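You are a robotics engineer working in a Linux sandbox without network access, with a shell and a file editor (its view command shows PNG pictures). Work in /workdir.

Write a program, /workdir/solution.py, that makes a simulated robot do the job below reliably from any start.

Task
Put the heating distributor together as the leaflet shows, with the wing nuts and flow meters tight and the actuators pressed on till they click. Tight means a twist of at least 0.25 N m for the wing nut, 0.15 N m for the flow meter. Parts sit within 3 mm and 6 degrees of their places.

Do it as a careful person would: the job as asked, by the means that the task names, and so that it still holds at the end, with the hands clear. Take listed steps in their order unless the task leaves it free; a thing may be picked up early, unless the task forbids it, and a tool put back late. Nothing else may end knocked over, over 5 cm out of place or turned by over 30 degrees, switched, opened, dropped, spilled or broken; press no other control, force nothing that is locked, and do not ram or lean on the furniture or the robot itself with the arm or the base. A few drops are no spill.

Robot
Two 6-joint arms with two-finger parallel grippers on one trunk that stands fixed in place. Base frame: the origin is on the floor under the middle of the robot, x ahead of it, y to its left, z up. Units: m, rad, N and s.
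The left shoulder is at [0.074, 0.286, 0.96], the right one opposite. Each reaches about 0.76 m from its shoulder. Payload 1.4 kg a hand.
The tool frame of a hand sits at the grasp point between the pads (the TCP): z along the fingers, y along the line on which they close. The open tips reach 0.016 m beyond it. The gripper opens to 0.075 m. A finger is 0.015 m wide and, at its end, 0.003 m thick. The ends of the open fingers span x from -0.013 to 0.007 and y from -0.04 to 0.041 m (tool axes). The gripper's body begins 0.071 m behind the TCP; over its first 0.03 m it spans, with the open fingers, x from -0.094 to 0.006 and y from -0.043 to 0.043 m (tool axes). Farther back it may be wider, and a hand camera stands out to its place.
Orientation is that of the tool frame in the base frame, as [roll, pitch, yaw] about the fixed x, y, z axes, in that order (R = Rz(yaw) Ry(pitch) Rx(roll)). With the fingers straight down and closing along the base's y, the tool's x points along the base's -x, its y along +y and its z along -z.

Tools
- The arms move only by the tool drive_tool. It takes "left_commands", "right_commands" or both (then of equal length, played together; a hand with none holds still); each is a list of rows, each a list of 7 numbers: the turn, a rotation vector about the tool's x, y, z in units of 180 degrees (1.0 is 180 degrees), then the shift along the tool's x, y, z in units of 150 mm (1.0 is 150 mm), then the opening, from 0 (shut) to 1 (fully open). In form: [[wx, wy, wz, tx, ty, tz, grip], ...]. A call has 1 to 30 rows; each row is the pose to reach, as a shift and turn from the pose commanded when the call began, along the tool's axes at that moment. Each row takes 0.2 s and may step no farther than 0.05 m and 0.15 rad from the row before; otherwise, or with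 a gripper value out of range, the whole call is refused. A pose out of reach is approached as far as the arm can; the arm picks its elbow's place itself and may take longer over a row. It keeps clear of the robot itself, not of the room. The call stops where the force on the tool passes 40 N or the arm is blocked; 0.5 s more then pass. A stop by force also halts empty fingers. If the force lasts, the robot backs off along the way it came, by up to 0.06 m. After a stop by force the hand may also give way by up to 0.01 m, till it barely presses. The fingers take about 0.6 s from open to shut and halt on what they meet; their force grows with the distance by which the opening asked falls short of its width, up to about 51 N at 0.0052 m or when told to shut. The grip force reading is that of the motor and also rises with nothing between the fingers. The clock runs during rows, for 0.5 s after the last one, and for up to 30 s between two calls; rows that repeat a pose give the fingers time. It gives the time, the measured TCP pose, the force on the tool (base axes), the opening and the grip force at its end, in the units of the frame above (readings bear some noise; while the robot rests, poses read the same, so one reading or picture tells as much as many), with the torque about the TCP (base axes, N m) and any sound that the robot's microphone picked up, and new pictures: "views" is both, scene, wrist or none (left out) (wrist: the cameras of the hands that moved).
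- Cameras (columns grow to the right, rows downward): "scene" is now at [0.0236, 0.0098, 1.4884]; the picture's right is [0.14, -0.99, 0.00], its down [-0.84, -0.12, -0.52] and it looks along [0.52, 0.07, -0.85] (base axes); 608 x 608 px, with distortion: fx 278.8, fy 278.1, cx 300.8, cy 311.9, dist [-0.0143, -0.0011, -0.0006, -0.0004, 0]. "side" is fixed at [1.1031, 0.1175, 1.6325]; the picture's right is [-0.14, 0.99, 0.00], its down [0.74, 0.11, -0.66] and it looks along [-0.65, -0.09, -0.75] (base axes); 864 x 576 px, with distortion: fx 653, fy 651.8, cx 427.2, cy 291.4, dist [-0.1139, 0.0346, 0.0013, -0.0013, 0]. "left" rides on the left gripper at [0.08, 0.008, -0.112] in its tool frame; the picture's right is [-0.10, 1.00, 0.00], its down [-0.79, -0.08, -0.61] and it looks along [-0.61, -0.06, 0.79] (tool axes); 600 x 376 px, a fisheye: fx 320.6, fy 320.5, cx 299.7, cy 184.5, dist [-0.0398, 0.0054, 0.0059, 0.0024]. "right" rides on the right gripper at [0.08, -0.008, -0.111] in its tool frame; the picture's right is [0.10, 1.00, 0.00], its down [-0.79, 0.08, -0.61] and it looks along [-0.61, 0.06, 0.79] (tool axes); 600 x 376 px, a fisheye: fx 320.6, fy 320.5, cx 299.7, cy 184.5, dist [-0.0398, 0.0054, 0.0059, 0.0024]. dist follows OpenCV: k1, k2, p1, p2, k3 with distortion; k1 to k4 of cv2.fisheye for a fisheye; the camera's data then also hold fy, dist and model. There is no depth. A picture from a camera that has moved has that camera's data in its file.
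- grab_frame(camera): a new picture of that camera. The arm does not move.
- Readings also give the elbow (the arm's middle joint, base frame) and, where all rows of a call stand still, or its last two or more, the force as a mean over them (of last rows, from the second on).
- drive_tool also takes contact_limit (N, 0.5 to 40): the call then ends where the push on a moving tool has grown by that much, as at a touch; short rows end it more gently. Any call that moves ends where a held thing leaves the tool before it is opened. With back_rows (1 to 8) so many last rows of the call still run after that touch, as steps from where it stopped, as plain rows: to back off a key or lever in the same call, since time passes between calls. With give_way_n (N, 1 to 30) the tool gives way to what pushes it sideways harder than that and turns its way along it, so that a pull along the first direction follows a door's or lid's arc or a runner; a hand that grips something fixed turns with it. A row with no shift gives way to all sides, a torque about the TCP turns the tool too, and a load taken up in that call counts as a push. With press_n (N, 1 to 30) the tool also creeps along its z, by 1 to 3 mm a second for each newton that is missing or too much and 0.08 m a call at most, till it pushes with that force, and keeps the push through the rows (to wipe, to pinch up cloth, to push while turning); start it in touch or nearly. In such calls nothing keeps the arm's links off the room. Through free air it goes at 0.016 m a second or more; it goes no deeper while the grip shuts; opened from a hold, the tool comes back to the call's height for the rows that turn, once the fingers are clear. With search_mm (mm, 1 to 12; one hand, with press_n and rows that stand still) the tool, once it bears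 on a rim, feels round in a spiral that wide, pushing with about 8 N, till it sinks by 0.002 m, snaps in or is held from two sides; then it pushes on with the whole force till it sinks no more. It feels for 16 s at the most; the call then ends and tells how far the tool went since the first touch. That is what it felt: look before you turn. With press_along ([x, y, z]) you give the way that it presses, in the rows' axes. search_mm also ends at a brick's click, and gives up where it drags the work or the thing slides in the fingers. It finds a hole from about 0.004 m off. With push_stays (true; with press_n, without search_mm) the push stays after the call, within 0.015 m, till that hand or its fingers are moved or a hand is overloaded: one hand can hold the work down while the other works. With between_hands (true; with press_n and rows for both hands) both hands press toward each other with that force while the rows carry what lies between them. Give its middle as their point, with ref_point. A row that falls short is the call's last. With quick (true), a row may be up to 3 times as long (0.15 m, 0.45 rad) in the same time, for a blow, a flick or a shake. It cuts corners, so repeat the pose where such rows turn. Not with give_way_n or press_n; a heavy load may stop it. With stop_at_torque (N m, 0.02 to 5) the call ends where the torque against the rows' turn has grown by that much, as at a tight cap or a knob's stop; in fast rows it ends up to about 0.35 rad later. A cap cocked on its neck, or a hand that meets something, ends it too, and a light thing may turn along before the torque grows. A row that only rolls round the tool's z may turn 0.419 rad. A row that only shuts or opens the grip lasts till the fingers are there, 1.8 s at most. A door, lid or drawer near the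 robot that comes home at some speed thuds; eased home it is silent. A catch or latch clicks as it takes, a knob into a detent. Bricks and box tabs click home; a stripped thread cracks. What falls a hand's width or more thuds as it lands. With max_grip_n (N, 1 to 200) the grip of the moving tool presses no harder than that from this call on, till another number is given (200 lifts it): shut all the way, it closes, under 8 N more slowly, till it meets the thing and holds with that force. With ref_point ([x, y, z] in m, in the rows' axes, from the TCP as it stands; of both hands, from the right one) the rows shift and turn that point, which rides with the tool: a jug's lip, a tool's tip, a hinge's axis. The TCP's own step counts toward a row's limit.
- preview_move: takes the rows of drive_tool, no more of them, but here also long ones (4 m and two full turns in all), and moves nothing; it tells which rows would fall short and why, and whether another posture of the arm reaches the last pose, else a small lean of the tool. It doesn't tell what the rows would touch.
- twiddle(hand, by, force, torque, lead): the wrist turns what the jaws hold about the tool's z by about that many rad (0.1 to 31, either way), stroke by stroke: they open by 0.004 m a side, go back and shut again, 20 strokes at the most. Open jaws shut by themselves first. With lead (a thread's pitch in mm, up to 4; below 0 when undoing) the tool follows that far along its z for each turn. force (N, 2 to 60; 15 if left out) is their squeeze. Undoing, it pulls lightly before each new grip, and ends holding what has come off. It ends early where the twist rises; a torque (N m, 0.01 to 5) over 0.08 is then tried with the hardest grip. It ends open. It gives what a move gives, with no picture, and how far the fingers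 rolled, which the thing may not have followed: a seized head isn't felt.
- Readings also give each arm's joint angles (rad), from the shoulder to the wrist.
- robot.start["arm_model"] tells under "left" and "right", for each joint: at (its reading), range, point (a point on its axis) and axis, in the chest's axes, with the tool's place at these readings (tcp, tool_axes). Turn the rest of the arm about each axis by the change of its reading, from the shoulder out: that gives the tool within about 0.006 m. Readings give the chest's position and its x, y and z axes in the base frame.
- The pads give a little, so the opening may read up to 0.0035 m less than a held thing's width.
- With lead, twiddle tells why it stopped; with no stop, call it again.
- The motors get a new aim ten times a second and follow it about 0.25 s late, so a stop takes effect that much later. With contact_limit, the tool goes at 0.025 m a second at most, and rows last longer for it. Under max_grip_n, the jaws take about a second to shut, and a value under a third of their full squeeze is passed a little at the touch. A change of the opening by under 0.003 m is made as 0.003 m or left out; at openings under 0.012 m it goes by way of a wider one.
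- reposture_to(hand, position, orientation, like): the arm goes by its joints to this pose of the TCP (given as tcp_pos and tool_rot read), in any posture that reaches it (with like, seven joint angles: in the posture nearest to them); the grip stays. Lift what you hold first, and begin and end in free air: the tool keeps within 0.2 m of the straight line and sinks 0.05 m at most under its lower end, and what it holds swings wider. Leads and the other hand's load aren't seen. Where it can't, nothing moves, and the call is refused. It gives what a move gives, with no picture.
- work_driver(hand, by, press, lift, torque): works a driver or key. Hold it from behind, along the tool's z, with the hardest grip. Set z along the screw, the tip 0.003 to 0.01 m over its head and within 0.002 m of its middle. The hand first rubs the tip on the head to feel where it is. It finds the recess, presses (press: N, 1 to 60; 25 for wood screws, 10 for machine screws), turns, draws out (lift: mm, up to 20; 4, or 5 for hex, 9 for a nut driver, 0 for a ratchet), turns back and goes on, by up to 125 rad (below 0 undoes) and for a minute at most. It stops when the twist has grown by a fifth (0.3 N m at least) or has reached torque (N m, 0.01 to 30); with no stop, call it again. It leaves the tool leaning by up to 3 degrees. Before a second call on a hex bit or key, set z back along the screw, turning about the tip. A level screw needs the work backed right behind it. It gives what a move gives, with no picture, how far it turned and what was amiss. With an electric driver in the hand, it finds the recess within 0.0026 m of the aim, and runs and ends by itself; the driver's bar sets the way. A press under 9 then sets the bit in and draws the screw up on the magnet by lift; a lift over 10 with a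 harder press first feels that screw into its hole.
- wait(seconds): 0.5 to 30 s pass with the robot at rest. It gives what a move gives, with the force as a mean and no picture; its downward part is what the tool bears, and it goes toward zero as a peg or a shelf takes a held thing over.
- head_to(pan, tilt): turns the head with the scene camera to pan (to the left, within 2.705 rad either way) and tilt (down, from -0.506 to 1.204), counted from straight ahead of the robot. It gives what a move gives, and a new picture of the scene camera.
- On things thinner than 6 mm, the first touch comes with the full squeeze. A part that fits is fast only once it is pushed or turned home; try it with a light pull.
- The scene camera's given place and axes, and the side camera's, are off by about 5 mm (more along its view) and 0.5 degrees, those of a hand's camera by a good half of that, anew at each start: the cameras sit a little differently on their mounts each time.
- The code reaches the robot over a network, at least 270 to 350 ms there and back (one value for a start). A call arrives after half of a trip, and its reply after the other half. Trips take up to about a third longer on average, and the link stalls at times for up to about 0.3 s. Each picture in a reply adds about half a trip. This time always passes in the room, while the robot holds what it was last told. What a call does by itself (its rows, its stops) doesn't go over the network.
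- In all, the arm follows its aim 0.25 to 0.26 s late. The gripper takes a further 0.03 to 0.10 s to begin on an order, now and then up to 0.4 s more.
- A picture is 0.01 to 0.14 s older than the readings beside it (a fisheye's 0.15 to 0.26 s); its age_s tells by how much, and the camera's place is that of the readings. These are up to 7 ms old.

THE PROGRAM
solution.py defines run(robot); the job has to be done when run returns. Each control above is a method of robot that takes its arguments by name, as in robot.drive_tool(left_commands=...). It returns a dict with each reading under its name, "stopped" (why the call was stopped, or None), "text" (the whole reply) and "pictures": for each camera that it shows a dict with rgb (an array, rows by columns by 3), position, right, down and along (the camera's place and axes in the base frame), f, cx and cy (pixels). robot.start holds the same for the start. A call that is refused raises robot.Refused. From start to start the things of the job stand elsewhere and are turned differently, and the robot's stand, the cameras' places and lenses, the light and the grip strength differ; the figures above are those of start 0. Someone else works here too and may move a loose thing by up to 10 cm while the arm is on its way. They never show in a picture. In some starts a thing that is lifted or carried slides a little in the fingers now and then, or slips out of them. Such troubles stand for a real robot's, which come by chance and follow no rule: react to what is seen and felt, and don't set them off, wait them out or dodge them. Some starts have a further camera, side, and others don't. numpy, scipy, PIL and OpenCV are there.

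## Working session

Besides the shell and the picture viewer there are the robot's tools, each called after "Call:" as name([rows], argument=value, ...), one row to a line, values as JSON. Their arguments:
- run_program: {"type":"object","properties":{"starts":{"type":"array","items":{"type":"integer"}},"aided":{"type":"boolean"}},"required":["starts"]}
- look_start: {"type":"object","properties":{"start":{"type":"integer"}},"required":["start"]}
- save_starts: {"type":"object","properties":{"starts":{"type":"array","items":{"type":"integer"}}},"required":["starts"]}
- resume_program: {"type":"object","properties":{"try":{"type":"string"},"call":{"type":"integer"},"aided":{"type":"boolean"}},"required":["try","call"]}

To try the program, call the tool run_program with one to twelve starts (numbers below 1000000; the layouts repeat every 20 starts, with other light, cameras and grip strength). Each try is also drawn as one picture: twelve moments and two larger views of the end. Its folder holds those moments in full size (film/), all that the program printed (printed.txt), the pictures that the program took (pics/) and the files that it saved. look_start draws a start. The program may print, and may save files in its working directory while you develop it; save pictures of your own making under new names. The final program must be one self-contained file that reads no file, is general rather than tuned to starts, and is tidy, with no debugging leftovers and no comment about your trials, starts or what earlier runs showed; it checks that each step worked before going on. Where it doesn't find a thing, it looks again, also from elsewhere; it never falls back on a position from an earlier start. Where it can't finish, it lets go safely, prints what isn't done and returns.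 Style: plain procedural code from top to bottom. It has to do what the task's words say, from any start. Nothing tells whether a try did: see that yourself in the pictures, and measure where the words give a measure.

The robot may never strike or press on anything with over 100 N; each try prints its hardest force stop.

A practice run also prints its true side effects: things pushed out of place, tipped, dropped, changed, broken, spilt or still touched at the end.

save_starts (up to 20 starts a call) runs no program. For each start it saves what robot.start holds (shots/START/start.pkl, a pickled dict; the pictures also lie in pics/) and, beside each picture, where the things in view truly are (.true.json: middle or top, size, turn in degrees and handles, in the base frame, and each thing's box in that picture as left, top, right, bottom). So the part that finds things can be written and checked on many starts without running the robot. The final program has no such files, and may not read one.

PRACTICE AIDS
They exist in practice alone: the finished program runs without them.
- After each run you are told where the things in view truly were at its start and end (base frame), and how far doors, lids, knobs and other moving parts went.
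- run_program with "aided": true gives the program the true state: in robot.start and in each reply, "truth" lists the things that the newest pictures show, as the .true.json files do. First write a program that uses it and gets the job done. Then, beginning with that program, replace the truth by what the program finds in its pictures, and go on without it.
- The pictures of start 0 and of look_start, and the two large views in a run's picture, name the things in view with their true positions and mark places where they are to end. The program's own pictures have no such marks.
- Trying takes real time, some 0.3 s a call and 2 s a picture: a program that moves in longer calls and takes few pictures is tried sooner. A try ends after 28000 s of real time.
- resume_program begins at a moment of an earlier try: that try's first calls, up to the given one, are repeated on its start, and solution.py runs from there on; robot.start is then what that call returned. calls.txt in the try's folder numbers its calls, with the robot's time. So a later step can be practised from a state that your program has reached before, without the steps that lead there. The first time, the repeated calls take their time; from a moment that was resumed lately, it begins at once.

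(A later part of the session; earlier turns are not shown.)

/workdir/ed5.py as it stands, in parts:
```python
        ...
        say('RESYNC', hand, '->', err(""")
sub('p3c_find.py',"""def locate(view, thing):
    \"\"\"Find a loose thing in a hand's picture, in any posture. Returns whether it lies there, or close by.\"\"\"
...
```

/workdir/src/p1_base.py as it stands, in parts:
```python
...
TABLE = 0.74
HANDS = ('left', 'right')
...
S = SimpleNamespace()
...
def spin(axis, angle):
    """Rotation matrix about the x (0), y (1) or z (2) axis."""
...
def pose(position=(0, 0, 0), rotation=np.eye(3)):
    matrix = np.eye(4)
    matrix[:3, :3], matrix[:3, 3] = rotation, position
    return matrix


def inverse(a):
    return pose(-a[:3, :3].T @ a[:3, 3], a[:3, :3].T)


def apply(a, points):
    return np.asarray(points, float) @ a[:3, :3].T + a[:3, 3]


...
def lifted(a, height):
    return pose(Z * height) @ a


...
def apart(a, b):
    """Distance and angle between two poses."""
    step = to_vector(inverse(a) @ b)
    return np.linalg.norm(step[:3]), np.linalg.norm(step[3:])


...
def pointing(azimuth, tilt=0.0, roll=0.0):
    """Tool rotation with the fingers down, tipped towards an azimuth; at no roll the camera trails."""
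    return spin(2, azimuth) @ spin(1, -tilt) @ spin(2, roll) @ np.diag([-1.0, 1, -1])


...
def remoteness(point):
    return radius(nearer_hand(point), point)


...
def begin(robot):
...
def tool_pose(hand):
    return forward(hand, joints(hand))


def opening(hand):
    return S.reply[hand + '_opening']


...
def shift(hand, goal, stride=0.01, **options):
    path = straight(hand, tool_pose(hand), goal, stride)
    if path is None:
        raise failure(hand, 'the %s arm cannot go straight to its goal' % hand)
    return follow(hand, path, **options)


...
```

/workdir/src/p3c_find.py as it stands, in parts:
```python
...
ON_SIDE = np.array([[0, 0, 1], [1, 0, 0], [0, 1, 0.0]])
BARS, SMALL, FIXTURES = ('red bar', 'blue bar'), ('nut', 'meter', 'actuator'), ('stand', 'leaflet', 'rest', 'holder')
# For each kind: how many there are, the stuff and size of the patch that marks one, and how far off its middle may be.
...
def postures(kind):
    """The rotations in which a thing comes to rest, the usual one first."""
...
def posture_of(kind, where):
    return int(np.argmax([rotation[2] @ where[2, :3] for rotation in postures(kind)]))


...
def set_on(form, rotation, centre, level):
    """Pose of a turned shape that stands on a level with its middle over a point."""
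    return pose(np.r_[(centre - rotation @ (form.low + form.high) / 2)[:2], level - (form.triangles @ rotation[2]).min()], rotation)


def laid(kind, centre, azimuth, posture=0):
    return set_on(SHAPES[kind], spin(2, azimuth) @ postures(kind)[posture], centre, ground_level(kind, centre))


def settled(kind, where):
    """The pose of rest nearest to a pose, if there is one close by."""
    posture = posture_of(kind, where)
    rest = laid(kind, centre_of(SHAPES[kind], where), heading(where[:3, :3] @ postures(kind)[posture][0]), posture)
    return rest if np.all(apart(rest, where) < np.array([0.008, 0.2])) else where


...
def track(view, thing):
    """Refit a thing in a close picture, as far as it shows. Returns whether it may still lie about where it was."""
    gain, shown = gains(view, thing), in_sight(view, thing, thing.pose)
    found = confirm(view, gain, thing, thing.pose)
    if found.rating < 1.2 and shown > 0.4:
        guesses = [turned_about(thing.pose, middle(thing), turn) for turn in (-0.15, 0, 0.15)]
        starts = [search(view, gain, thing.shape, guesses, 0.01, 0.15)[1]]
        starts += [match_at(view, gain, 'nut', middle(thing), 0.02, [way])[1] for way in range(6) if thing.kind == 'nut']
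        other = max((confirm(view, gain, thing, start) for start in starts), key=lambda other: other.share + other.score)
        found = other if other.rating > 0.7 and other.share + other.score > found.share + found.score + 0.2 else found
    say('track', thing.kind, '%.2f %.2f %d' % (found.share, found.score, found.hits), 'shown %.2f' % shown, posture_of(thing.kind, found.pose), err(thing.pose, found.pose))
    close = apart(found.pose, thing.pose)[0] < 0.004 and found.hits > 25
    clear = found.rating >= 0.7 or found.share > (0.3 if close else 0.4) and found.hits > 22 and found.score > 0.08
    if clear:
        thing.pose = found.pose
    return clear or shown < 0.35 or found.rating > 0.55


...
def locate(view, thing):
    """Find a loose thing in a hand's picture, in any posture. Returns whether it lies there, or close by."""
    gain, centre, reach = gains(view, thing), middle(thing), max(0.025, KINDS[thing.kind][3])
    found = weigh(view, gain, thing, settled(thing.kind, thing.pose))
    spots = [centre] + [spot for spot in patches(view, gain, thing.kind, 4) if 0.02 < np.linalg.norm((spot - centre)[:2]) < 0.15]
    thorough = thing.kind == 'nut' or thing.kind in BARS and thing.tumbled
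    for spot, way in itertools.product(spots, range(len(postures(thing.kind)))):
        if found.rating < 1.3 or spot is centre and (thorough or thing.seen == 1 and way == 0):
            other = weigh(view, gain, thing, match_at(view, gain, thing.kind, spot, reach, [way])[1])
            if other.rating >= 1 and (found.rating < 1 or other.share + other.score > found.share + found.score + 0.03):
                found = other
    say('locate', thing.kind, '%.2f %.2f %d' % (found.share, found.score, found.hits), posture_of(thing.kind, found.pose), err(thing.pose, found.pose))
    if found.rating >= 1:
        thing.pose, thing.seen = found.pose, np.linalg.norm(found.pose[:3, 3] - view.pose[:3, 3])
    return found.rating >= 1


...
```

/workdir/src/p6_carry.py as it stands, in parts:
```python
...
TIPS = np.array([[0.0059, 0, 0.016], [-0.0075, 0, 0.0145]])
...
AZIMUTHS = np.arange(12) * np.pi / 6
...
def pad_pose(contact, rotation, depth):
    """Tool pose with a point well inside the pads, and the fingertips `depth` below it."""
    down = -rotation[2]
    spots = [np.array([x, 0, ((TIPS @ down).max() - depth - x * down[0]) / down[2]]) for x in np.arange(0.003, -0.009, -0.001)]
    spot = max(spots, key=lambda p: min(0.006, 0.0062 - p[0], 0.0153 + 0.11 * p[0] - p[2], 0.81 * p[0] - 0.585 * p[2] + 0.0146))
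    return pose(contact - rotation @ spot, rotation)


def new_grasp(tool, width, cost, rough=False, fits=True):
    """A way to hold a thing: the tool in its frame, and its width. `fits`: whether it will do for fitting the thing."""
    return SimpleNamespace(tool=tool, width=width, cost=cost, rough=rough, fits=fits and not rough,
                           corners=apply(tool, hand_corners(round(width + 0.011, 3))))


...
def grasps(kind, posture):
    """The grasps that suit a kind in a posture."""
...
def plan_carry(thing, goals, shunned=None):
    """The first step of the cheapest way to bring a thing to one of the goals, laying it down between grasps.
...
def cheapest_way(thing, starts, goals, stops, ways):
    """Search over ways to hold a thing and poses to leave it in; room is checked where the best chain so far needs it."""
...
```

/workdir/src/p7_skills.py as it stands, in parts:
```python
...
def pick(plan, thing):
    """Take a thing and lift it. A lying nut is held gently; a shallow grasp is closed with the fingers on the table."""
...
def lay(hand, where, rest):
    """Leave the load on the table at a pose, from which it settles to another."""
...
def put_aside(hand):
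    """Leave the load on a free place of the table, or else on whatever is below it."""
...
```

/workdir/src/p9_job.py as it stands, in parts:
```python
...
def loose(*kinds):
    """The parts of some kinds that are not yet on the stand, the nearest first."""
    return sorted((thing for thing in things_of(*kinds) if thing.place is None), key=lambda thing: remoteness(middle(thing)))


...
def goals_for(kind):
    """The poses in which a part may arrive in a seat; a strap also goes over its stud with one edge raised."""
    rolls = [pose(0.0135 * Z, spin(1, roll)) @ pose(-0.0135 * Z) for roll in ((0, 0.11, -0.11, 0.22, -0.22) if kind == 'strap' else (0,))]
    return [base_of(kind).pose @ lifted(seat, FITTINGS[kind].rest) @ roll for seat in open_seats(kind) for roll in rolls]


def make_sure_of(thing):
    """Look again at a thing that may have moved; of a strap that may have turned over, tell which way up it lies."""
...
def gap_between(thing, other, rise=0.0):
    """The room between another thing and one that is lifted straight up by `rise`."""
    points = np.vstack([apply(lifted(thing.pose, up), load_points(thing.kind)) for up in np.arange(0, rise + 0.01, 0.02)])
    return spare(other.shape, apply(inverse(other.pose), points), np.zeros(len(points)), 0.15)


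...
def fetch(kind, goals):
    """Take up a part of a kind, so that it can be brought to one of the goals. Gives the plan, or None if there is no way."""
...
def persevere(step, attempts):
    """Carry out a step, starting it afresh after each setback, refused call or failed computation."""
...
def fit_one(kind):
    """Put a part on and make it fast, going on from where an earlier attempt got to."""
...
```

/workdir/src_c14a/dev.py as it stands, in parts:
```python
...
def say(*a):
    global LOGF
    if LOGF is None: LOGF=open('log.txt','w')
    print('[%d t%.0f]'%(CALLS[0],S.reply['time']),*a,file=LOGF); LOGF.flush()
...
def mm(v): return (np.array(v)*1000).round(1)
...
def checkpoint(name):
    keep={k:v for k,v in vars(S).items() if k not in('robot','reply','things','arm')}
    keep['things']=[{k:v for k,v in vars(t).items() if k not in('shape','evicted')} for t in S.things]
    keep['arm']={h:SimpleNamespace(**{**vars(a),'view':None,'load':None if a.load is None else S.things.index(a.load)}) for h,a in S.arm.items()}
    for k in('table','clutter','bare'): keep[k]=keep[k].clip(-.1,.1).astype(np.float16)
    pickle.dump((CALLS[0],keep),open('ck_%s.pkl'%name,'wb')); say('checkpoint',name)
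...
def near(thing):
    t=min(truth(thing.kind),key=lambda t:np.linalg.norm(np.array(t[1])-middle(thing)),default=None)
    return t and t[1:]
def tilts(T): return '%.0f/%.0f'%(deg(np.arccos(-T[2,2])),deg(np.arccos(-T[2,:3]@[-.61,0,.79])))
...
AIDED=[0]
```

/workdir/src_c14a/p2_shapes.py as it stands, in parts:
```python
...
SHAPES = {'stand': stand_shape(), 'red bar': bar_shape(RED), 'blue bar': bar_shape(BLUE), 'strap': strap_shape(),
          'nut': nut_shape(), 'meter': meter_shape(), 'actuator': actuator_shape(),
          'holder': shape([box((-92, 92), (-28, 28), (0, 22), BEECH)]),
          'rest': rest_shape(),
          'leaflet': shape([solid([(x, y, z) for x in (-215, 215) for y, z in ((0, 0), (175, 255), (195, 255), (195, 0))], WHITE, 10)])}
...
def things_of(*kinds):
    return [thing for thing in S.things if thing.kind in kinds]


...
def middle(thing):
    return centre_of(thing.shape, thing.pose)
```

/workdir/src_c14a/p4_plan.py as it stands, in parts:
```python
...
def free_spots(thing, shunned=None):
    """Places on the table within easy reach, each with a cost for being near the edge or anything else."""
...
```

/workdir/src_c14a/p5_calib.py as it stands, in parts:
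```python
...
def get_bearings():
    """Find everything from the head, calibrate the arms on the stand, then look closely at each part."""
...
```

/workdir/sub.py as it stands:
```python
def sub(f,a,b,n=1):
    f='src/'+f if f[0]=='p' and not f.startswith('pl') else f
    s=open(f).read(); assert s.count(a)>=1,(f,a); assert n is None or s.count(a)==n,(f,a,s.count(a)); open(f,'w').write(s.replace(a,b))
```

```bash
cd /workdir && cat > t3.py <<'EOF'
exec(open("off.py").read())
S.things=[]
def margin(p): return min(0.0062-p[0],0.0153+0.11*p[0]-p[2],0.81*p[0]-0.585*p[2]+0.0146)
for po in (0,3,5):
    P=laid('nut',np.array([.4,0,0]),0,po); tips=apply(P,[(s*.0207,0,.0165) for s in(-1,1)]); tips=tips[np.argsort(tips[:,2])]; print(po,mm(tips-[.4,0,TABLE]))
    for g in grasps('nut',po)[::2]:
        T=P@g.tool; low=(apply(T,TIPS)[:,2].min()-TABLE); T=lifted(T,-low); c=apply(T,TIPS); c=c[c[:,2].argmin()]
        print('  ',tilts(T),'c',mm((c-tips[0])[0]),mm([margin(p) for p in apply(inverse(T),tips)]),end=';')
    print()
EOF
python3 t3.py | cut -c1-1500
```

```text
0 [[  5.9 -20.7   8.3]
 [  5.9  20.7   8.3]]
   55/18 c -4.9 [8.4 8.4];   50/13 c -3.9 [8. 8.];   45/8 c -3.1 [7.7 7.7];   40/4 c -2.4 [7.4 7.4];   35/4 c -1.8 [7.3 7.3];   30/8 c 0.0 [7.6 7.6];   25/13 c 0.6 [7.5 7.5];   20/18 c 3.3 [7.3 7.3];   15/23 c 3.8 [7.6 7.6];   10/28 c 4.3 [8. 8.];   5/33 c -8.6 [8.1 8.1];   0/38 c -7.9 [7.3 7.3];   5/43 c -7.3 [6.7 6.7];   10/48 c -6.7 [6. 6.];   15/53 c -6.1 [5.5 5.5];   20/58 c -4.5 [5.4 5.4];   25/63 c -3.9 [5. 5.];   30/68 c -3.3 [4.7 4.7];   35/73 c -2.7 [4.4 4.4];   40/78 c -2.1 [4.2 4.2];   45/83 c -1.4 [4. 4.];   50/88 c -0.7 [4. 4.];   55/93 c 0.2 [4.1 4.1];   60/98 c 1.2 [4.4 4.4];
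3 [[  5.9 -19.8   2.1]
 [  5.9  19.8  14.4]]
   55/18 c -4.9 [2.2 4.7];   50/13 c -3.9 [1.9 5.2];   45/8 c -3.1 [1.6 5.8];   40/4 c -2.4 [1.5 6.3];   35/4 c -1.8 [1.5 6.9];   30/8 c 0.0 [1.9 6.5];   25/13 c 0.6 [1.8 7.1];   20/18 c 3.3 [1.3 5.7];   15/23 c 3.8 [1.5 6.4];   10/28 c 4.3 [1.8 7. ];   5/33 c -8.6 [1.9 7.6];   0/38 c -7.9 [1.2 8.2];   5/43 c -7.3 [0.6 8.8];   10/48 c -6.7 [0.1 9.4];   15/53 c -6.1 [-0.3  9.4];   20/58 c -4.5 [-0.1  9.4];   25/63 c -3.9 [-0.3  8.9];   30/68 c -3.3 [-0.3  8.2];   35/73 c -2.7 [-0.3  7.5];   40/78 c -2.1 [-0.1  6.9];   45/83 c -1.4 [0.2 6.3];   50/88 c -0.7 [0.6 5.8];   55/93 c 0.2 [1.1 5.5];   60/98 c 1.2 [1.6 5.2];
5 [[  0.  -20.7   4.7]
 [  0.   20.7   4.7]]
   55/18 c -2.8 [4.8 4.8];   50/13 c -3.5 [4.5 4.5];   45/8 c -2.7 [4.3 4.3];   40/4 c -1.9 [4.1 4.1];   35/4 c -0.1 [4.2 4.2];   30/8 c 0.5 [4.1 4.1];   25/13 c 1.0 [4.1 4.1];   20/18 c 1.5 [4.2 4.2];   15/23 c 2.0 [4.3 4.3];   10/28 c 2.5 [4.5 4.5];   5/33 c -6.5 [4.5 4.5];   0/38 c -5.9 [4. 4.];   5/43 c -4.4 [3.7 3.7];   10/48 c -3.9 [3.4 3.4];   15/53 c -3.4 [3.1 3.1];   20/58 c -3.0 [2.9 2.9];   25/63 c -1.4 [3.3 3.3];   30/68 c -0.9 [3.2 3.2];   35/73 c -0.4 [3.2 3.2];   40/78 c 0.1 [3.2 3.2];   45/83 c 0.7 [3.1 3.1];   50/88 c 1.3 [3.1 3.1];   55/93 c 2.1 [3. 3.];   60/98 c 2.9 [2.9 2.9];
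```

```bash
cd /workdir && cat > ed6.py <<'EOF'
exec(open('sub.py').read())
sub('p3c_find.py',"""            if other.rating >= 1 and (found.rating < 1 or other.share + other.score > found.share + found.score + 0.03):
                found = other
""","""            lead = other.share + other.score - found.share - found.score
            better = lead > 0.03 if spot is centre else lead > 0.15 and other.rating > found.rating + 0.15
            if other.rating >= 1 and (found.rating < 1 or better):
                found = other
""")
sub('p3c_find.py',"""    return clear or shown < 0.35 or found.rating > 0.55
""","""    return clear or shown < 0.35 or found.rating > 0.55 or close and found.share > 0.2 and found.score > 0.05
""")
sub('p3c_find.py',"close = apart(found.pose, thing.pose)[0] < 0.004 and found.hits > 25","close = apart(found.pose, thing.pose)[0] < 0.004 and found.hits > 22")
EOF
python3 ed6.py
cat > exp_x.py <<'EOF'
def main(robot):
    global cradles,set_jaws
    AIDED[0]=1
    begin(robot); get_bearings(); checkpoint('cal')
    real_jaws=set_jaws; F=[7]
    set_jaws=lambda h,w,force=200: real_jaws(h,w,F[0] if force==7 else force)
    def made(po,cond):
        frame=postures('nut')[po]; out=[]
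        for tilt,turn in itertools.product(np.radians([-45,-40,-35,-30,-25,25,30,35,40,45]),(0,np.pi)):
            contact=frame[:,2]*.016-Z*.0062 if cond else frame[:,2]*.0145
            depth=min(.0075,contact[2]-(SHAPES['nut'].triangles@frame[2]).min()-.0005)
            tool=pad_pose(contact,pointing(turn,tilt),depth)
            if cond==3:
                low=frame@[.0207,0,.0165]; low=low if low[2]<0 else frame@[-.0207,0,.0165]
                tool=pose(low+Z*.0005,spin(0,.14*np.sign(frame[2,0]*frame[1,0])))@pose(-low)@tool
            out.append(new_grasp(pose(rotation=frame.T)@tool,.041,3*S.random.random(),fits=False))
        return out
    S.random=np.random.default_rng(int(S.reply['time']*1000)); n=[S.random.integers(4)]; ROLL=[0]
    def cycle():
        nut=min(loose('nut'),key=lambda t:-min(gap_between(t,o) for o in S.things if o is not t)+(remoteness(middle(t))>.45)); make_sure_of(nut); where=settled('nut',nut.pose); stops=[]; po=posture_of('nut',where)
        for h in HANDS: S.arm[h].failures=[]
        for k,(spot,cost) in enumerate(free_spots(nut)):
            for az in AZIMUTHS:
                for to in ((po,) if po in(3,4) else (3,4)):
                    up=laid('nut',spot,az,to) if po in(3,4) else set_on(nut.shape,spin(2,az)@ON_SIDE@spin(2,.15 if to==3 else -.15),spot,TABLE)
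                    stops.append((up,cost+3*abs(remoteness(spot)-.38),laid('nut',spot,az,to),(k,az,to)))
        cond=n[0]%4; F[0]=[7,7,3.5,5][cond] if po in(3,4) else 7
        gs=made(po,cond) if po in(3,4) else [g for f in {po,0} for g in grasps('nut',f)]
        plan=cheapest_way(nut,[where],[],stops,[(h,g) for h in HANDS for g in gs]) or plan_carry(nut,[],np.array([[9,9,9.]]))
        test=po in(3,4) and plan.grasp in gs
        say('CYCLE',po,cond if test else -1,tilts(where@plan.grasp.tool),near(nut))
        pick(plan,nut)
        if test:
            n[0]+=1; S.robot.wait(seconds=12); shift(plan.hand,lifted(tool_pose(plan.hand),.02)); say('HELD',opening(plan.hand),near(nut))
        lay(plan.hand,plan.goal,plan.rest)
    real=cradles
    def blue():
        global cradles
        cradles=lambda p:[c for c in real(p) if c[0][2,2]<np.cos(.65) and c[0][2,2]>.5 or c[0][2,2]>.999]
        plan=fetch('blue bar',goals_for('blue bar')); cradles=real; say('FETCHED',plan and plan.steps,near(S.arm[plan.hand].load)); put_aside(plan.hand)
    steps=[clear_the_way,lambda:fit_one('red bar'),blue] if posture_of('blue bar',things_of('blue bar')[0].pose) else []
    for step in steps+[cycle]*20:
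        if S.reply['time']>900: break
        try: persevere(step,1+2*(step is not cycle))
        except Setback as e: say('GAVE UP',e)
EOF
python3 build.py exp_x.py
```

```text
(no output)
```

Call:
run_program(starts=[612,615,600,603,604,609,610,614,617,618], aided=true)

```text
start 612: the program ran to its end; ended at 468 s after 192 calls; force stops 0; side effects: none; picture: runs/058_start612/film.png
truly, at the start (base frame, m): distributor stand middle [0.494, 0.139, 0.793], turned 1.0 degrees; red flow bar middle [0.466, 0.466, 0.788], turned 0.0 degrees; blue return bar middle [0.528, 0.618, 0.76], turned -130.0 degrees; clamp strap middle [0.505, 0.273, 0.747], turned -95.0 degrees; clamp strap middle [0.504, 0.387, 0.747], turned -103.0 degrees; wing nut middle [0.308, 0.261, 0.748], turned -114.0 degrees; wing nut middle [0.326, -0.094, 0.748], turned 8.0 degrees; flow meter middle [0.342, -0.187, 0.753], turned 140.0 degrees; valve actuator middle [0.547, -0.066, 0.76], turned -106.0 degrees; flow meter middle [0.529, -0.236, 0.753], turned -13.0 degrees; valve actuator middle [0.302, 0.147, 0.76], turned -28.0 degrees; flow meter middle [0.515, -0.133, 0.753], turned 105.0 degrees; valve actuator middle [0.634, -0.1, 0.76], turned -75.0 degrees; thumb screw middle [0.35, -0.471, 0.762], turned -90.0 degrees; thumb screw middle [0.35, -0.429, 0.762], turned -90.0 degrees; thumb screw middle [0.35, -0.387, 0.762], turned -90.0 degrees
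truly, at the end (base frame, m): distributor stand middle [0.494, 0.139, 0.793], turned 1.0 degrees; red flow bar middle [0.475, 0.194, 0.804], turned 1.0 degrees; blue return bar middle [0.34, 0.377, 0.778], turned 150.0 degrees; clamp strap middle [0.505, 0.273, 0.747], turned -95.0 degrees; clamp strap middle [0.504, 0.387, 0.747], turned -103.0 degrees; wing nut middle [0.335, 0.303, 0.748], turned -178.0 degrees; wing nut middle [0.332, -0.097, 0.748], turned 87.0 degrees; flow meter middle [0.342, -0.187, 0.753], turned 140.0 degrees; valve actuator middle [0.547, -0.066, 0.76], turned -106.0 degrees; flow meter middle [0.529, -0.236, 0.753], turned -13.0 degrees; valve actuator middle [0.34, -0.022, 0.76], turned 90.0 degrees; flow meter middle [0.515, -0.133, 0.753], turned 105.0 degrees; valve actuator middle [0.634, -0.1, 0.76], turned -75.0 degrees; meter holder middle [0.445, -0.08, 0.751], turned -90.0 degrees; thumb screw middle [0.35, -0.345, 0.762], turned -90.0 degrees; screw holder middle [0.35, -0.408, 0.751], turned -90.0 degrees

start 615: the program ran to its end; ended at 596 s after 253 calls; force stops 0; side effects: none; picture: runs/058_start615/film.png
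truly, at the start (base frame, m): distributor stand middle [0.594, 0.155, 0.793], turned -107.0 degrees; red flow bar middle [0.508, 0.393, 0.788], turned -13.0 degrees; blue return bar middle [0.609, 0.513, 0.765], turned 16.0 degrees; clamp strap middle [0.397, 0.23, 0.747], turned 6.0 degrees; clamp strap middle [0.43, 0.015, 0.747], turned 0.0 degrees; wing nut middle [0.378, 0.047, 0.748], turned 76.0 degrees; wing nut middle [0.38, -0.202, 0.748], turned 153.0 degrees; flow meter middle [0.536, -0.059, 0.753], turned 58.0 degrees; valve actuator middle [0.443, -0.179, 0.76], turned 80.0 degrees; flow meter middle [0.493, -0.307, 0.753], turned 30.0 degrees; valve actuator middle [0.403, -0.303, 0.76], turned 18.0 degrees; flow meter middle [0.383, -0.061, 0.753], turned 62.0 degrees; valve actuator middle [0.691, -0.183, 0.76], turned 130.0 degrees; meter holder middle [0.524, -0.175, 0.751], turned -97.0 degrees; bar rest middle [0.535, 0.432, 0.76], turned -13.0 degrees; thumb screw middle [0.45, -0.445, 0.762], turned -90.0 degrees
truly, at the end (base frame, m): distributor stand middle [0.594, 0.155, 0.793], turned -107.0 degrees; red flow bar middle [0.653, 0.155, 0.804], turned -107.0 degrees; blue return bar middle [0.515, 0.396, 0.79], turned -13.0 degrees; clamp strap middle [0.397, 0.23, 0.747], turned 6.0 degrees; clamp strap middle [0.43, 0.015, 0.747], turned 0.0 degrees; wing nut middle [0.521, -0.021, 0.748], turned 91.0 degrees; wing nut middle [0.461, 0.217, 0.748], turned 126.0 degrees; flow meter middle [0.458, 0.3, 0.753], turned 91.0 degrees; valve actuator middle [0.443, -0.179, 0.76], turned 80.0 degrees; flow meter middle [0.493, -0.307, 0.753], turned 30.0 degrees; valve actuator middle [0.403, -0.303, 0.76], turned 18.0 degrees; flow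 meter middle [0.383, -0.061, 0.753], turned 62.0 degrees; valve actuator middle [0.608, -0.181, 0.76], turned 151.0 degrees; bar rest middle [0.536, 0.435, 0.76], turned -13.0 degrees; distributor leaflet middle [0.841, 0.088, 0.873], turned -90.0 degrees; meter holder middle [0.524, -0.175, 0.751], turned -97.0 degrees

start 600: the program ran to its end; ended at 217 s after 78 calls; force stops 0; side effects: none; picture: runs/058_start600/film.png
truly, at the start (base frame, m): distributor stand middle [0.54, 0.06, 0.793], turned -90.0 degrees; red flow bar middle [0.467, 0.347, 0.788], turned -16.0 degrees; blue return bar middle [0.49, 0.432, 0.788], turned -16.0 degrees; clamp strap middle [0.463, 0.238, 0.747], turned 89.0 degrees; clamp strap middle [0.398, 0.023, 0.747], turned 5.0 degrees; wing nut middle [0.347, 0.095, 0.748], turned -109.0 degrees; wing nut middle [0.361, -0.138, 0.748], turned 151.0 degrees; flow meter middle [0.573, -0.131, 0.753], turned -30.0 degrees; valve actuator middle [0.661, -0.176, 0.76], turned 120.0 degrees; flow meter middle [0.349, -0.281, 0.753], turned 47.0 degrees; valve actuator middle [0.559, -0.384, 0.76], turned -74.0 degrees; flow meter middle [0.435, -0.116, 0.753], turned 13.0 degrees; valve actuator middle [0.743, -0.305, 0.76], turned 66.0 degrees; bar rest middle [0.495, 0.385, 0.76], turned -16.0 degrees; meter holder middle [0.495, -0.23, 0.751], turned -90.0 degrees; thumb screw middle [0.4, -0.495, 0.762], turned -90.0 degrees
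truly, at the end (base frame, m): distributor stand middle [0.54, 0.06, 0.793], turned -90.0 degrees; red flow bar middle [0.467, 0.347, 0.788], turned -16.0 degrees; blue return bar middle [0.49, 0.432, 0.788], turned -16.0 degrees; clamp strap middle [0.463, 0.238, 0.747], turned 89.0 degrees; clamp strap middle [0.398, 0.023, 0.747], turned 5.0 degrees; wing nut middle [0.347, 0.095, 0.748], turned -109.0 degrees; wing nut middle [0.396, -0.341, 0.748], turned 90.0 degrees; flow meter middle [0.573, -0.131, 0.753], turned -30.0 degrees; valve actuator middle [0.661, -0.176, 0.76], turned 120.0 degrees; flow meter middle [0.349, -0.281, 0.753], turned 47.0 degrees; valve actuator middle [0.559, -0.384, 0.76], turned -74.0 degrees; flow meter middle [0.435, -0.116, 0.753], turned 13.0 degrees; valve actuator middle [0.743, -0.305, 0.76], turned 66.0 degrees; meter holder middle [0.495, -0.23, 0.751], turned -90.0 degrees; thumb screw middle [0.4, -0.495, 0.762], turned -90.0 degrees; thumb screw middle [0.4, -0.537, 0.762], turned -90.0 degrees

start 603: the program ran to its end; ended at 762 s after 388 calls; force stops 0; side effects: none; picture: runs/058_start603/film.png
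truly, at the start (base frame, m): distributor stand middle [0.501, 0.206, 0.793], turned -95.0 degrees; red flow bar middle [0.504, 0.489, 0.788], turned -6.0 degrees; blue return bar middle [0.512, 0.576, 0.788], turned -6.0 degrees; clamp strap middle [0.311, 0.328, 0.747], turned 0.0 degrees; clamp strap middle [0.318, 0.123, 0.747], turned 14.0 degrees; wing nut middle [0.361, -0.117, 0.748], turned 90.0 degrees; wing nut middle [0.31, -0.204, 0.748], turned -174.0 degrees; flow meter middle [0.62, 0.01, 0.753], turned -172.0 degrees; valve actuator middle [0.7, -0.148, 0.76], turned -124.0 degrees; flow meter middle [0.61, -0.121, 0.753], turned -19.0 degrees; valve actuator middle [0.52, -0.231, 0.76], turned -53.0 degrees; flow meter middle [0.333, -0.007, 0.753], turned 63.0 degrees; valve actuator middle [0.426, -0.228, 0.76], turned 126.0 degrees; meter holder middle [0.445, -0.08, 0.751], turned -90.0 degrees; thumb screw middle [0.35, -0.345, 0.762], turned -90.0 degrees; thumb screw middle [0.35, -0.387, 0.762], turned -90.0 degrees
truly, at the end (base frame, m): distributor stand middle [0.501, 0.206, 0.793], turned -95.0 degrees; red flow bar middle [0.504, 0.489, 0.788], turned -6.0 degrees; blue return bar middle [0.512, 0.576, 0.788], turned -6.0 degrees; clamp strap middle [0.311, 0.328, 0.747], turned 0.0 degrees; clamp strap middle [0.318, 0.123, 0.747], turned 14.0 degrees; wing nut middle [0.361, -0.117, 0.748], turned 90.0 degrees; wing nut middle [0.337, -0.261, 0.751], turned -90.0 degrees; flow meter middle [0.62, 0.01, 0.753], turned -172.0 degrees; valve actuator middle [0.7, -0.148, 0.76], turned -124.0 degrees; flow meter middle [0.61, -0.121, 0.753], turned -19.0 degrees; valve actuator middle [0.52, -0.231, 0.76], turned -53.0 degrees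; flow meter middle [0.333, -0.007, 0.753], turned 63.0 degrees; valve actuator middle [0.426, -0.228, 0.76], turned 126.0 degrees; thumb screw middle [0.35, -0.345, 0.762], turned -90.0 degrees; thumb screw middle [0.35, -0.387, 0.762], turned -90.0 degrees; screw holder middle [0.35, -0.408, 0.751], turned -90.0 degrees

start 604: the program ran to its end; ended at 222 s after 78 calls; force stops 0; side effects: none; picture: runs/058_start604/film.png
truly, at the start (base frame, m): distributor stand middle [0.562, 0.156, 0.793], turned 180.0 degrees; red flow bar middle [0.469, 0.441, 0.788], turned 11.0 degrees; blue return bar middle [0.453, 0.528, 0.788], turned 11.0 degrees; clamp strap middle [0.367, 0.215, 0.747], turned -174.0 degrees; clamp strap middle [0.419, -0.094, 0.747], turned 170.0 degrees; wing nut middle [0.42, -0.227, 0.748], turned -80.0 degrees; wing nut middle [0.363, -0.238, 0.748], turned 113.0 degrees; flow meter middle [0.349, 0.096, 0.753], turned 5.0 degrees; valve actuator middle [0.477, -0.306, 0.76], turned -104.0 degrees; flow meter middle [0.676, 0.017, 0.753], turned 114.0 degrees; valve actuator middle [0.634, -0.177, 0.76], turned -22.0 degrees; flow meter middle [0.662, -0.031, 0.753], turned 9.0 degrees; valve actuator middle [0.575, -0.022, 0.76], turned 178.0 degrees; meter holder middle [0.495, -0.13, 0.751], turned -90.0 degrees; thumb screw middle [0.4, -0.395, 0.762], turned -90.0 degrees; thumb screw middle [0.4, -0.437, 0.762], turned -90.0 degrees
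truly, at the end (base frame, m): distributor stand middle [0.562, 0.156, 0.793], turned 180.0 degrees; red flow bar middle [0.469, 0.441, 0.788], turned 11.0 degrees; blue return bar middle [0.453, 0.528, 0.788], turned 11.0 degrees; clamp strap middle [0.367, 0.215, 0.747], turned -174.0 degrees; clamp strap middle [0.419, -0.094, 0.747], turned 170.0 degrees; wing nut middle [0.42, -0.227, 0.748], turned -80.0 degrees; wing nut middle [0.398, -0.302, 0.748], turned 90.0 degrees; flow meter middle [0.349, 0.096, 0.753], turned 5.0 degrees; valve actuator middle [0.477, -0.306, 0.76], turned -104.0 degrees; flow meter middle [0.676, 0.017, 0.753], turned 114.0 degrees; valve actuator middle [0.634, -0.177, 0.76], turned -22.0 degrees; flow meter middle [0.662, -0.031, 0.753], turned 9.0 degrees; valve actuator middle [0.575, -0.022, 0.76], turned 178.0 degrees; thumb screw middle [0.4, -0.395, 0.762], turned -90.0 degrees; thumb screw middle [0.4, -0.437, 0.762], turned -90.0 degrees; screw holder middle [0.4, -0.458, 0.751], turned -90.0 degrees

start 609: the program ran to its end; ended at 205 s after 75 calls; force stops 0; side effects: none; picture: runs/058_start609/film.png
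truly, at the start (base frame, m): distributor stand middle [0.54, 0.06, 0.793], turned -90.0 degrees; red flow bar middle [0.464, 0.349, 0.788], turned 12.0 degrees; blue return bar middle [0.446, 0.435, 0.788], turned 12.0 degrees; clamp strap middle [0.406, 0.181, 0.747], turned -7.0 degrees; clamp strap middle [0.376, -0.087, 0.747], turned -2.0 degrees; wing nut middle [0.351, 0.146, 0.748], turned -114.0 degrees; wing nut middle [0.63, -0.224, 0.748], turned -128.0 degrees; flow meter middle [0.683, 0.044, 0.753], turned -28.0 degrees; valve actuator middle [0.655, -0.15, 0.76], turned 44.0 degrees; flow meter middle [0.487, -0.376, 0.753], turned -150.0 degrees; valve actuator middle [0.385, -0.246, 0.76], turned 160.0 degrees; flow meter middle [0.411, -0.076, 0.753], turned -27.0 degrees; valve actuator middle [0.635, -0.344, 0.76], turned -154.0 degrees; meter holder middle [0.495, -0.23, 0.751], turned -90.0 degrees; bar rest middle [0.472, 0.396, 0.76], turned 12.0 degrees; thumb screw middle [0.4, -0.495, 0.762], turned -90.0 degrees
truly, at the end (base frame, m): distributor stand middle [0.54, 0.06, 0.793], turned -90.0 degrees; red flow bar middle [0.464, 0.349, 0.788], turned 12.0 degrees; blue return bar middle [0.446, 0.435, 0.788], turned 12.0 degrees; clamp strap middle [0.406, 0.181, 0.747], turned -7.0 degrees; clamp strap middle [0.376, -0.087, 0.747], turned -2.0 degrees; wing nut middle [0.491, 0.26, 0.748], turned 178.0 degrees; wing nut middle [0.63, -0.224, 0.748], turned -128.0 degrees; flow meter middle [0.683, 0.044, 0.753], turned -28.0 degrees; valve actuator middle [0.655, -0.15, 0.76], turned 44.0 degrees; flow meter middle [0.487, -0.376, 0.753], turned -150.0 degrees; valve actuator middle [0.385, -0.246, 0.76], turned 160.0 degrees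; flow meter middle [0.411, -0.076, 0.753], turned -27.0 degrees; valve actuator middle [0.635, -0.344, 0.76], turned -154.0 degrees; bar rest middle [0.472, 0.396, 0.76], turned 12.0 degrees; distributor leaflet middle [0.814, 0.06, 0.873], turned -90.0 degrees; thumb screw middle [0.4, -0.537, 0.762], turned -90.0 degrees

start 610: the program ran to its end; ended at 263 s after 98 calls; force stops 0; side effects: none; picture: runs/058_start610/film.png
truly, at the start (base frame, m): distributor stand middle [0.492, 0.242, 0.793], turned -89.0 degrees; red flow bar middle [0.419, 0.445, 0.788], turned 0.0 degrees; blue return bar middle [0.474, 0.616, 0.778], turned -2.0 degrees; clamp strap middle [0.32, 0.276, 0.747], turned -12.0 degrees; clamp strap middle [0.343, 0.082, 0.747], turned 179.0 degrees; wing nut middle [0.713, -0.098, 0.748], turned -152.0 degrees; wing nut middle [0.346, -0.205, 0.748], turned -72.0 degrees; flow meter middle [0.362, 0.276, 0.753], turned -34.0 degrees; valve actuator middle [0.631, 0.148, 0.76], turned -92.0 degrees; flow meter middle [0.612, -0.048, 0.753], turned 61.0 degrees; valve actuator middle [0.578, 0.026, 0.76], turned -89.0 degrees; flow meter middle [0.342, -0.035, 0.753], turned -168.0 degrees; valve actuator middle [0.54, -0.192, 0.76], turned 41.0 degrees; meter holder middle [0.445, -0.08, 0.751], turned -90.0 degrees; thumb screw middle [0.35, -0.345, 0.762], turned -90.0 degrees; thumb screw middle [0.35, -0.387, 0.762], turned -90.0 degrees
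truly, at the end (base frame, m): distributor stand middle [0.492, 0.242, 0.793], turned -89.0 degrees; red flow bar middle [0.419, 0.445, 0.788], turned 0.0 degrees; blue return bar middle [0.474, 0.616, 0.778], turned -2.0 degrees; clamp strap middle [0.32, 0.276, 0.747], turned -12.0 degrees; clamp strap middle [0.343, 0.082, 0.747], turned 179.0 degrees; wing nut middle [0.713, -0.098, 0.748], turned -152.0 degrees; wing nut middle [0.339, -0.218, 0.748], turned -151.0 degrees; flow meter middle [0.362, 0.276, 0.753], turned -34.0 degrees; valve actuator middle [0.631, 0.148, 0.76], turned -92.0 degrees; flow meter middle [0.612, -0.048, 0.753], turned 61.0 degrees; valve actuator middle [0.578, 0.026, 0.76], turned -89.0 degrees; flow meter middle [0.342, -0.035, 0.753], turned -168.0 degrees; valve actuator middle [0.54, -0.192, 0.76], turned 41.0 degrees; thumb screw middle [0.35, -0.345, 0.762], turned -90.0 degrees; thumb screw middle [0.35, -0.387, 0.762], turned -90.0 degrees; meter holder middle [0.445, -0.08, 0.751], turned -90.0 degrees

start 614: the program ran to its end; ended at 289 s after 104 calls; force stops 0; side effects: none; picture: runs/058_start614/film.png
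truly, at the start (base frame, m): distributor stand middle [0.519, 0.189, 0.793], turned -87.0 degrees; red flow bar middle [0.461, 0.383, 0.788], turned 0.0 degrees; blue return bar middle [0.461, 0.553, 0.778], turned 177.0 degrees; clamp strap middle [0.286, -0.012, 0.747], turned 1.0 degrees; clamp strap middle [0.328, 0.061, 0.747], turned 1.0 degrees; wing nut middle [0.338, -0.245, 0.748], turned -126.0 degrees; wing nut middle [0.313, -0.159, 0.748], turned 3.0 degrees; flow meter middle [0.414, -0.014, 0.753], turned 95.0 degrees; valve actuator middle [0.537, -0.105, 0.76], turned -22.0 degrees; flow meter middle [0.513, -0.025, 0.753], turned 43.0 degrees; valve actuator middle [0.665, -0.075, 0.76], turned 74.0 degrees; flow meter middle [0.587, -0.251, 0.753], turned -59.0 degrees; valve actuator middle [0.513, -0.19, 0.76], turned 108.0 degrees; meter holder middle [0.445, -0.13, 0.751], turned -90.0 degrees; thumb screw middle [0.35, -0.395, 0.762], turned -90.0 degrees; bar rest middle [0.478, 0.427, 0.76], turned 0.0 degrees
truly, at the end (base frame, m): distributor stand middle [0.519, 0.189, 0.793], turned -87.0 degrees; red flow bar middle [0.461, 0.383, 0.788], turned 0.0 degrees; blue return bar middle [0.461, 0.553, 0.778], turned 177.0 degrees; clamp strap middle [0.286, -0.012, 0.747], turned 1.0 degrees; clamp strap middle [0.328, 0.061, 0.747], turned 1.0 degrees; wing nut middle [0.338, -0.26, 0.748], turned 177.0 degrees; wing nut middle [0.339, -0.177, 0.751], turned -18.0 degrees; flow meter middle [0.414, -0.014, 0.753], turned 95.0 degrees; valve actuator middle [0.537, -0.105, 0.76], turned -22.0 degrees; flow meter middle [0.513, -0.025, 0.753], turned 43.0 degrees; valve actuator middle [0.665, -0.075, 0.76], turned 74.0 degrees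; flow meter middle [0.587, -0.251, 0.753], turned -59.0 degrees; valve actuator middle [0.513, -0.19, 0.76], turned 108.0 degrees; meter holder middle [0.445, -0.13, 0.751], turned -90.0 degrees; thumb screw middle [0.35, -0.395, 0.762], turned -90.0 degrees; screw holder middle [0.35, -0.458, 0.751], turned -90.0 degrees

start 617: the program ran to its end; ended at 225 s after 87 calls; force stops 0; side effects: none; picture: runs/058_start617/film.png
truly, at the start (base frame, m): distributor stand middle [0.525, 0.192, 0.793], turned -85.0 degrees; red flow bar middle [0.506, 0.453, 0.788], turned 10.0 degrees; blue return bar middle [0.491, 0.54, 0.788], turned 10.0 degrees; clamp strap middle [0.381, 0.269, 0.747], turned -5.0 degrees; clamp strap middle [0.38, 0.065, 0.747], turned 0.0 degrees; wing nut middle [0.386, -0.19, 0.748], turned 161.0 degrees; wing nut middle [0.378, -0.069, 0.748], turned 64.0 degrees; flow meter middle [0.319, 0.201, 0.753], turned -87.0 degrees; valve actuator middle [0.581, -0.217, 0.76], turned 33.0 degrees; flow meter middle [0.595, -0.14, 0.753], turned -132.0 degrees; valve actuator middle [0.478, -0.297, 0.76], turned -47.0 degrees; flow meter middle [0.669, -0.197, 0.753], turned 158.0 degrees; valve actuator middle [0.616, -0.306, 0.76], turned -175.0 degrees; thumb screw middle [0.4, -0.437, 0.762], turned -90.0 degrees; thumb screw middle [0.4, -0.479, 0.762], turned -90.0 degrees; thumb screw middle [0.4, -0.395, 0.762], turned -90.0 degrees
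truly, at the end (base frame, m): distributor stand middle [0.525, 0.192, 0.793], turned -85.0 degrees; red flow bar middle [0.506, 0.453, 0.788], turned 10.0 degrees; blue return bar middle [0.491, 0.54, 0.788], turned 10.0 degrees; clamp strap middle [0.381, 0.269, 0.747], turned -5.0 degrees; clamp strap middle [0.38, 0.065, 0.747], turned 0.0 degrees; wing nut middle [0.405, -0.18, 0.748], turned 89.0 degrees; wing nut middle [0.378, -0.069, 0.748], turned 64.0 degrees; flow meter middle [0.319, 0.201, 0.753], turned -87.0 degrees; valve actuator middle [0.581, -0.217, 0.76], turned 33.0 degrees; flow meter middle [0.595, -0.14, 0.753], turned -132.0 degrees; valve actuator middle [0.478, -0.297, 0.76], turned -47.0 degrees; flow meter middle [0.669, -0.197, 0.753], turned 158.0 degrees; valve actuator middle [0.616, -0.306, 0.76], turned -175.0 degrees; meter holder middle [0.495, -0.13, 0.751], turned -90.0 degrees; thumb screw middle [0.4, -0.395, 0.762], turned -90.0 degrees; thumb screw middle [0.4, -0.437, 0.762], turned -90.0 degrees

start 618: the program ran to its end; ended at 311 s after 132 calls; force stops 0; side effects: none; picture: runs/058_start618/film.png
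truly, at the start (base frame, m): distributor stand middle [0.607, 0.336, 0.793], turned -101.0 degrees; red flow bar middle [0.582, 0.601, 0.788], turned -9.0 degrees; blue return bar middle [0.596, 0.688, 0.788], turned -9.0 degrees; clamp strap middle [0.396, 0.355, 0.747], turned -3.0 degrees; clamp strap middle [0.452, 0.391, 0.747], turned 177.0 degrees; wing nut middle [0.443, -0.142, 0.748], turned 72.0 degrees; wing nut middle [0.513, -0.111, 0.748], turned 81.0 degrees; flow meter middle [0.682, -0.091, 0.753], turned 135.0 degrees; valve actuator middle [0.399, 0.226, 0.76], turned -103.0 degrees; flow meter middle [0.448, 0.131, 0.753], turned -111.0 degrees; valve actuator middle [0.469, -0.031, 0.76], turned 144.0 degrees; flow meter middle [0.598, -0.09, 0.753], turned -159.0 degrees; valve actuator middle [0.428, 0.052, 0.76], turned 95.0 degrees; thumb screw middle [0.45, -0.371, 0.762], turned -90.0 degrees; thumb screw middle [0.45, -0.329, 0.762], turned -90.0 degrees; thumb screw middle [0.45, -0.287, 0.762], turned -90.0 degrees
truly, at the end (base frame, m): distributor stand middle [0.607, 0.336, 0.793], turned -101.0 degrees; red flow bar middle [0.582, 0.601, 0.788], turned -9.0 degrees; blue return bar middle [0.596, 0.688, 0.788], turned -9.0 degrees; clamp strap middle [0.396, 0.355, 0.747], turned -3.0 degrees; clamp strap middle [0.452, 0.391, 0.747], turned 177.0 degrees; wing nut middle [0.429, -0.139, 0.748], turned -148.0 degrees; wing nut middle [0.513, -0.111, 0.748], turned 81.0 degrees; flow meter middle [0.682, -0.091, 0.753], turned 135.0 degrees; valve actuator middle [0.399, 0.226, 0.76], turned -103.0 degrees; flow meter middle [0.448, 0.131, 0.753], turned -111.0 degrees; valve actuator middle [0.469, -0.031, 0.76], turned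 144.0 degrees; flow meter middle [0.598, -0.09, 0.753], turned -159.0 degrees; valve actuator middle [0.428, 0.052, 0.76], turned 95.0 degrees; thumb screw middle [0.45, -0.245, 0.762], turned -90.0 degrees; thumb screw middle [0.45, -0.287, 0.762], turned -90.0 degrees; screw holder middle [0.45, -0.308, 0.751], turned -90.0 degrees
```

```bash
cd /workdir; grep -E "SETBACK" -A8 runs/058_start600/log.txt | cut -c1-170 | head -12; for s in 612 615; do awk '/DONE red/{f=1} f' runs/058_start$s/log.txt | grep -E "plan |laid|FETCH|locate blue|SETB" | head -8 | cut -c1-170; done;  for s in 603 618 610; do echo == $s; grep -E "CYCLE|HELD|SETBACK|laid" runs/058_start$s/log.txt | cut -c1-110 | head -14; done
```

```text
[78 t216] SETBACK The truth value of an array with more than one element is ambiguous. Use a.any() or a.all() EXC Traceback (most recent call last):
  File "solution.py", line 2488, in persevere
    return step()
  File "solution.py", line 2645, in cycle
    test=po in(3,4) and plan.grasp in gs
                        ^^^^^^^^^^^^^^^^
ValueError: The truth value of an array with more than one element is ambiguous. Use a.any() or a.all()

[78 t216] GAVE UP The truth value of an array with more than one element is ambiguous. Use a.any() or a.all()
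[78 t216] SETBACK The truth value of an array with more than one element is ambiguous. Use a.any() or a.all() EXC Traceback (most recent call last):
  File "solution.py", line 2488, in persevere
    return step()
[135 t327] locate blue bar 0.69 0.61 260 1 [-2.3 -2.5  0. ] mm [-0.5 -0.7  0.4] deg
[135 t327] plan blue bar left 2  0.034 [-20.  12.   0.]  32/70 -> 59/79 [0.4842 0.4807 0.7963] 21.6
[152 t364] laid ([0.5, 0.468, 0.791], 180.0, 11)
[154 t370] locate blue bar 0.86 0.66 292 0 [-1.8  4.2  4.7] mm [-10.3   0.6  -0. ] deg
[154 t370] plan blue bar left 1  0.027 [-0. -3. 36.]  10/48 -> 20/58 [0.4968 0.0853 0.8073] 8.9
[164 t390] FETCHED 1 ([0.5, 0.469, 0.827], 180.0, 10)
[171 t409] laid ([0.34, 0.377, 0.778], 150.0, 0)
[187 t450] laid ([0.332, -0.097, 0.748], 87.0, 90)
[146 t353] locate blue bar 0.63 0.58 200 2 [-1.8  0.4  1.7] mm [ 0.5  0.1 -0.2] deg
[146 t353] plan blue bar left 2  0.034 [-30. -12.   0.]  36/72 -> 59/79 [0.5271 0.4038 0.7963] 17.8
[165 t392] laid ([0.509, 0.395, 0.791], -13.0, 11)
[168 t399] locate blue bar 0.83 0.60 265 0 [2.7 2.4 4.3] mm [-10.    2.2   0.3] deg
[168 t399] plan blue bar left 1  0.034 [-9.  0.  7.]  14/49 -> 10/48 [0.5405 0.1712 0.8062] 5.2
[178 t417] FETCHED 1 ([0.507, 0.395, 0.824], -13.0, 10)
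[185 t431] laid ([0.515, 0.396, 0.79], -13.0, 1)
[203 t471] laid ([0.521, -0.021, 0.748], 91.0, 90)
== 603
[61 t176] CYCLE 0 -1 30/8 ([0.31, -0.204, 0.748], -174.0, 90)
[80 t226] laid ([0.331, -0.257, 0.751], 30.0, 0)
[82 t230] CYCLE 1 -1 5/33 ([0.331, -0.257, 0.751], 30.0, 0)
[97 t259] laid ([0.338, -0.259, 0.751], 0.0, 0)
[99 t261] CYCLE 1 -1 5/33 ([0.338, -0.259, 0.751], 0.0, 0)
[113 t286] laid ([0.338, -0.259, 0.751], 1.0, 0)
[115 t289] CYCLE 1 -1 5/33 ([0.338, -0.259, 0.751], 1.0, 0)
[129 t314] laid ([0.338, -0.259, 0.751], 0.0, 0)
[131 t316] CYCLE 1 -1 5/33 ([0.338, -0.259, 0.751], 0.0, 0)
[145 t341] laid ([0.339, -0.259, 0.751], 0.0, 0)
[147 t343] CYCLE 1 -1 5/33 ([0.339, -0.259, 0.751], 0.0, 0)
[161 t368] laid ([0.339, -0.259, 0.751], 0.0, 0)
[163 t371] CYCLE 1 -1 5/33 ([0.339, -0.259, 0.751], 0.0, 0)
[177 t395] laid ([0.338, -0.259, 0.751], 0.0, 0)
== 618
[58 t155] CYCLE 0 -1 45/83 ([0.443, -0.142, 0.748], 72.0, 90)
[88 t211] laid ([0.436, -0.137, 0.747], 90.0, 118)
[92 t227] CYCLE 2 -1 25/63 ([0.436, -0.137, 0.747], 90.0, 118)
[107 t258] SETBACK the fingers missed the nut 
[110 t264] CYCLE 2 -1 25/63 ([0.456, -0.129, 0.747], -156.0, 118)
[130 t304] laid ([0.429, -0.139, 0.748], -148.0, 90)
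[132 t310] SETBACK The truth value of an array with more than one element is ambiguous. Use a.any() or a.all()
[132 t310] SETBACK The truth value of an array with more than one element is ambiguous. Use a.any() or a.all()
[132 t310] SETBACK The truth value of an array with more than one element is ambiguous. Use a.any() or a.all()
[132 t310] SETBACK The truth value of an array with more than one element is ambiguous. Use a.any() or a.all()
[132 t310] SETBACK The truth value of an array with more than one element is ambiguous. Use a.any() or a.all()
[132 t310] SETBACK The truth value of an array with more than one element is ambiguous. Use a.any() or a.all()
[132 t310] SETBACK The truth value of an array with more than one element is ambiguous. Use a.any() or a.all()
[132 t310] SETBACK The truth value of an array with more than one element is ambiguous. Use a.any() or a.all()
== 610
[71 t202] CYCLE 0 -1 5/33 ([0.346, -0.205, 0.748], -72.0, 90)
[96 t257] laid ([0.339, -0.218, 0.748], -151.0, 90)
[98 t262] SETBACK The truth value of an array with more than one element is ambiguous. Use a.any() or a.all() 
[98 t262] SETBACK The truth value of an array with more than one element is ambiguous. Use a.any() or a.all() 
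[98 t262] SETBACK The truth value of an array with more than one element is ambiguous. Use a.any() or a.all() 
[98 t262] SETBACK The truth value of an array with more than one element is ambiguous. Use a.any() or a.all() 
[98 t262] SETBACK The truth value of an array with more than one element is ambiguous. Use a.any() or a.all() 
[98 t262] SETBACK The truth value of an array with more than one element is ambiguous. Use a.any() or a.all() 
[98 t262] SETBACK The truth value of an array with more than one element is ambiguous. Use a.any() or a.all() 
[98 t262] SETBACK The truth value of an array with more than one element is ambiguous. Use a.any() or a.all() 
[98 t262] SETBACK The truth value of an array with more than one element is ambiguous. Use a.any() or a.all() 
[98 t262] SETBACK The truth value of an array with more than one element is ambiguous. Use a.any() or a.all() 
[98 t262] SETBACK The truth value of an array with more than one element is ambiguous. Use a.any() or a.all() 
[98 t262] SETBACK The truth value of an array with more than one element is ambiguous. Use a.any() or a.all() 
```

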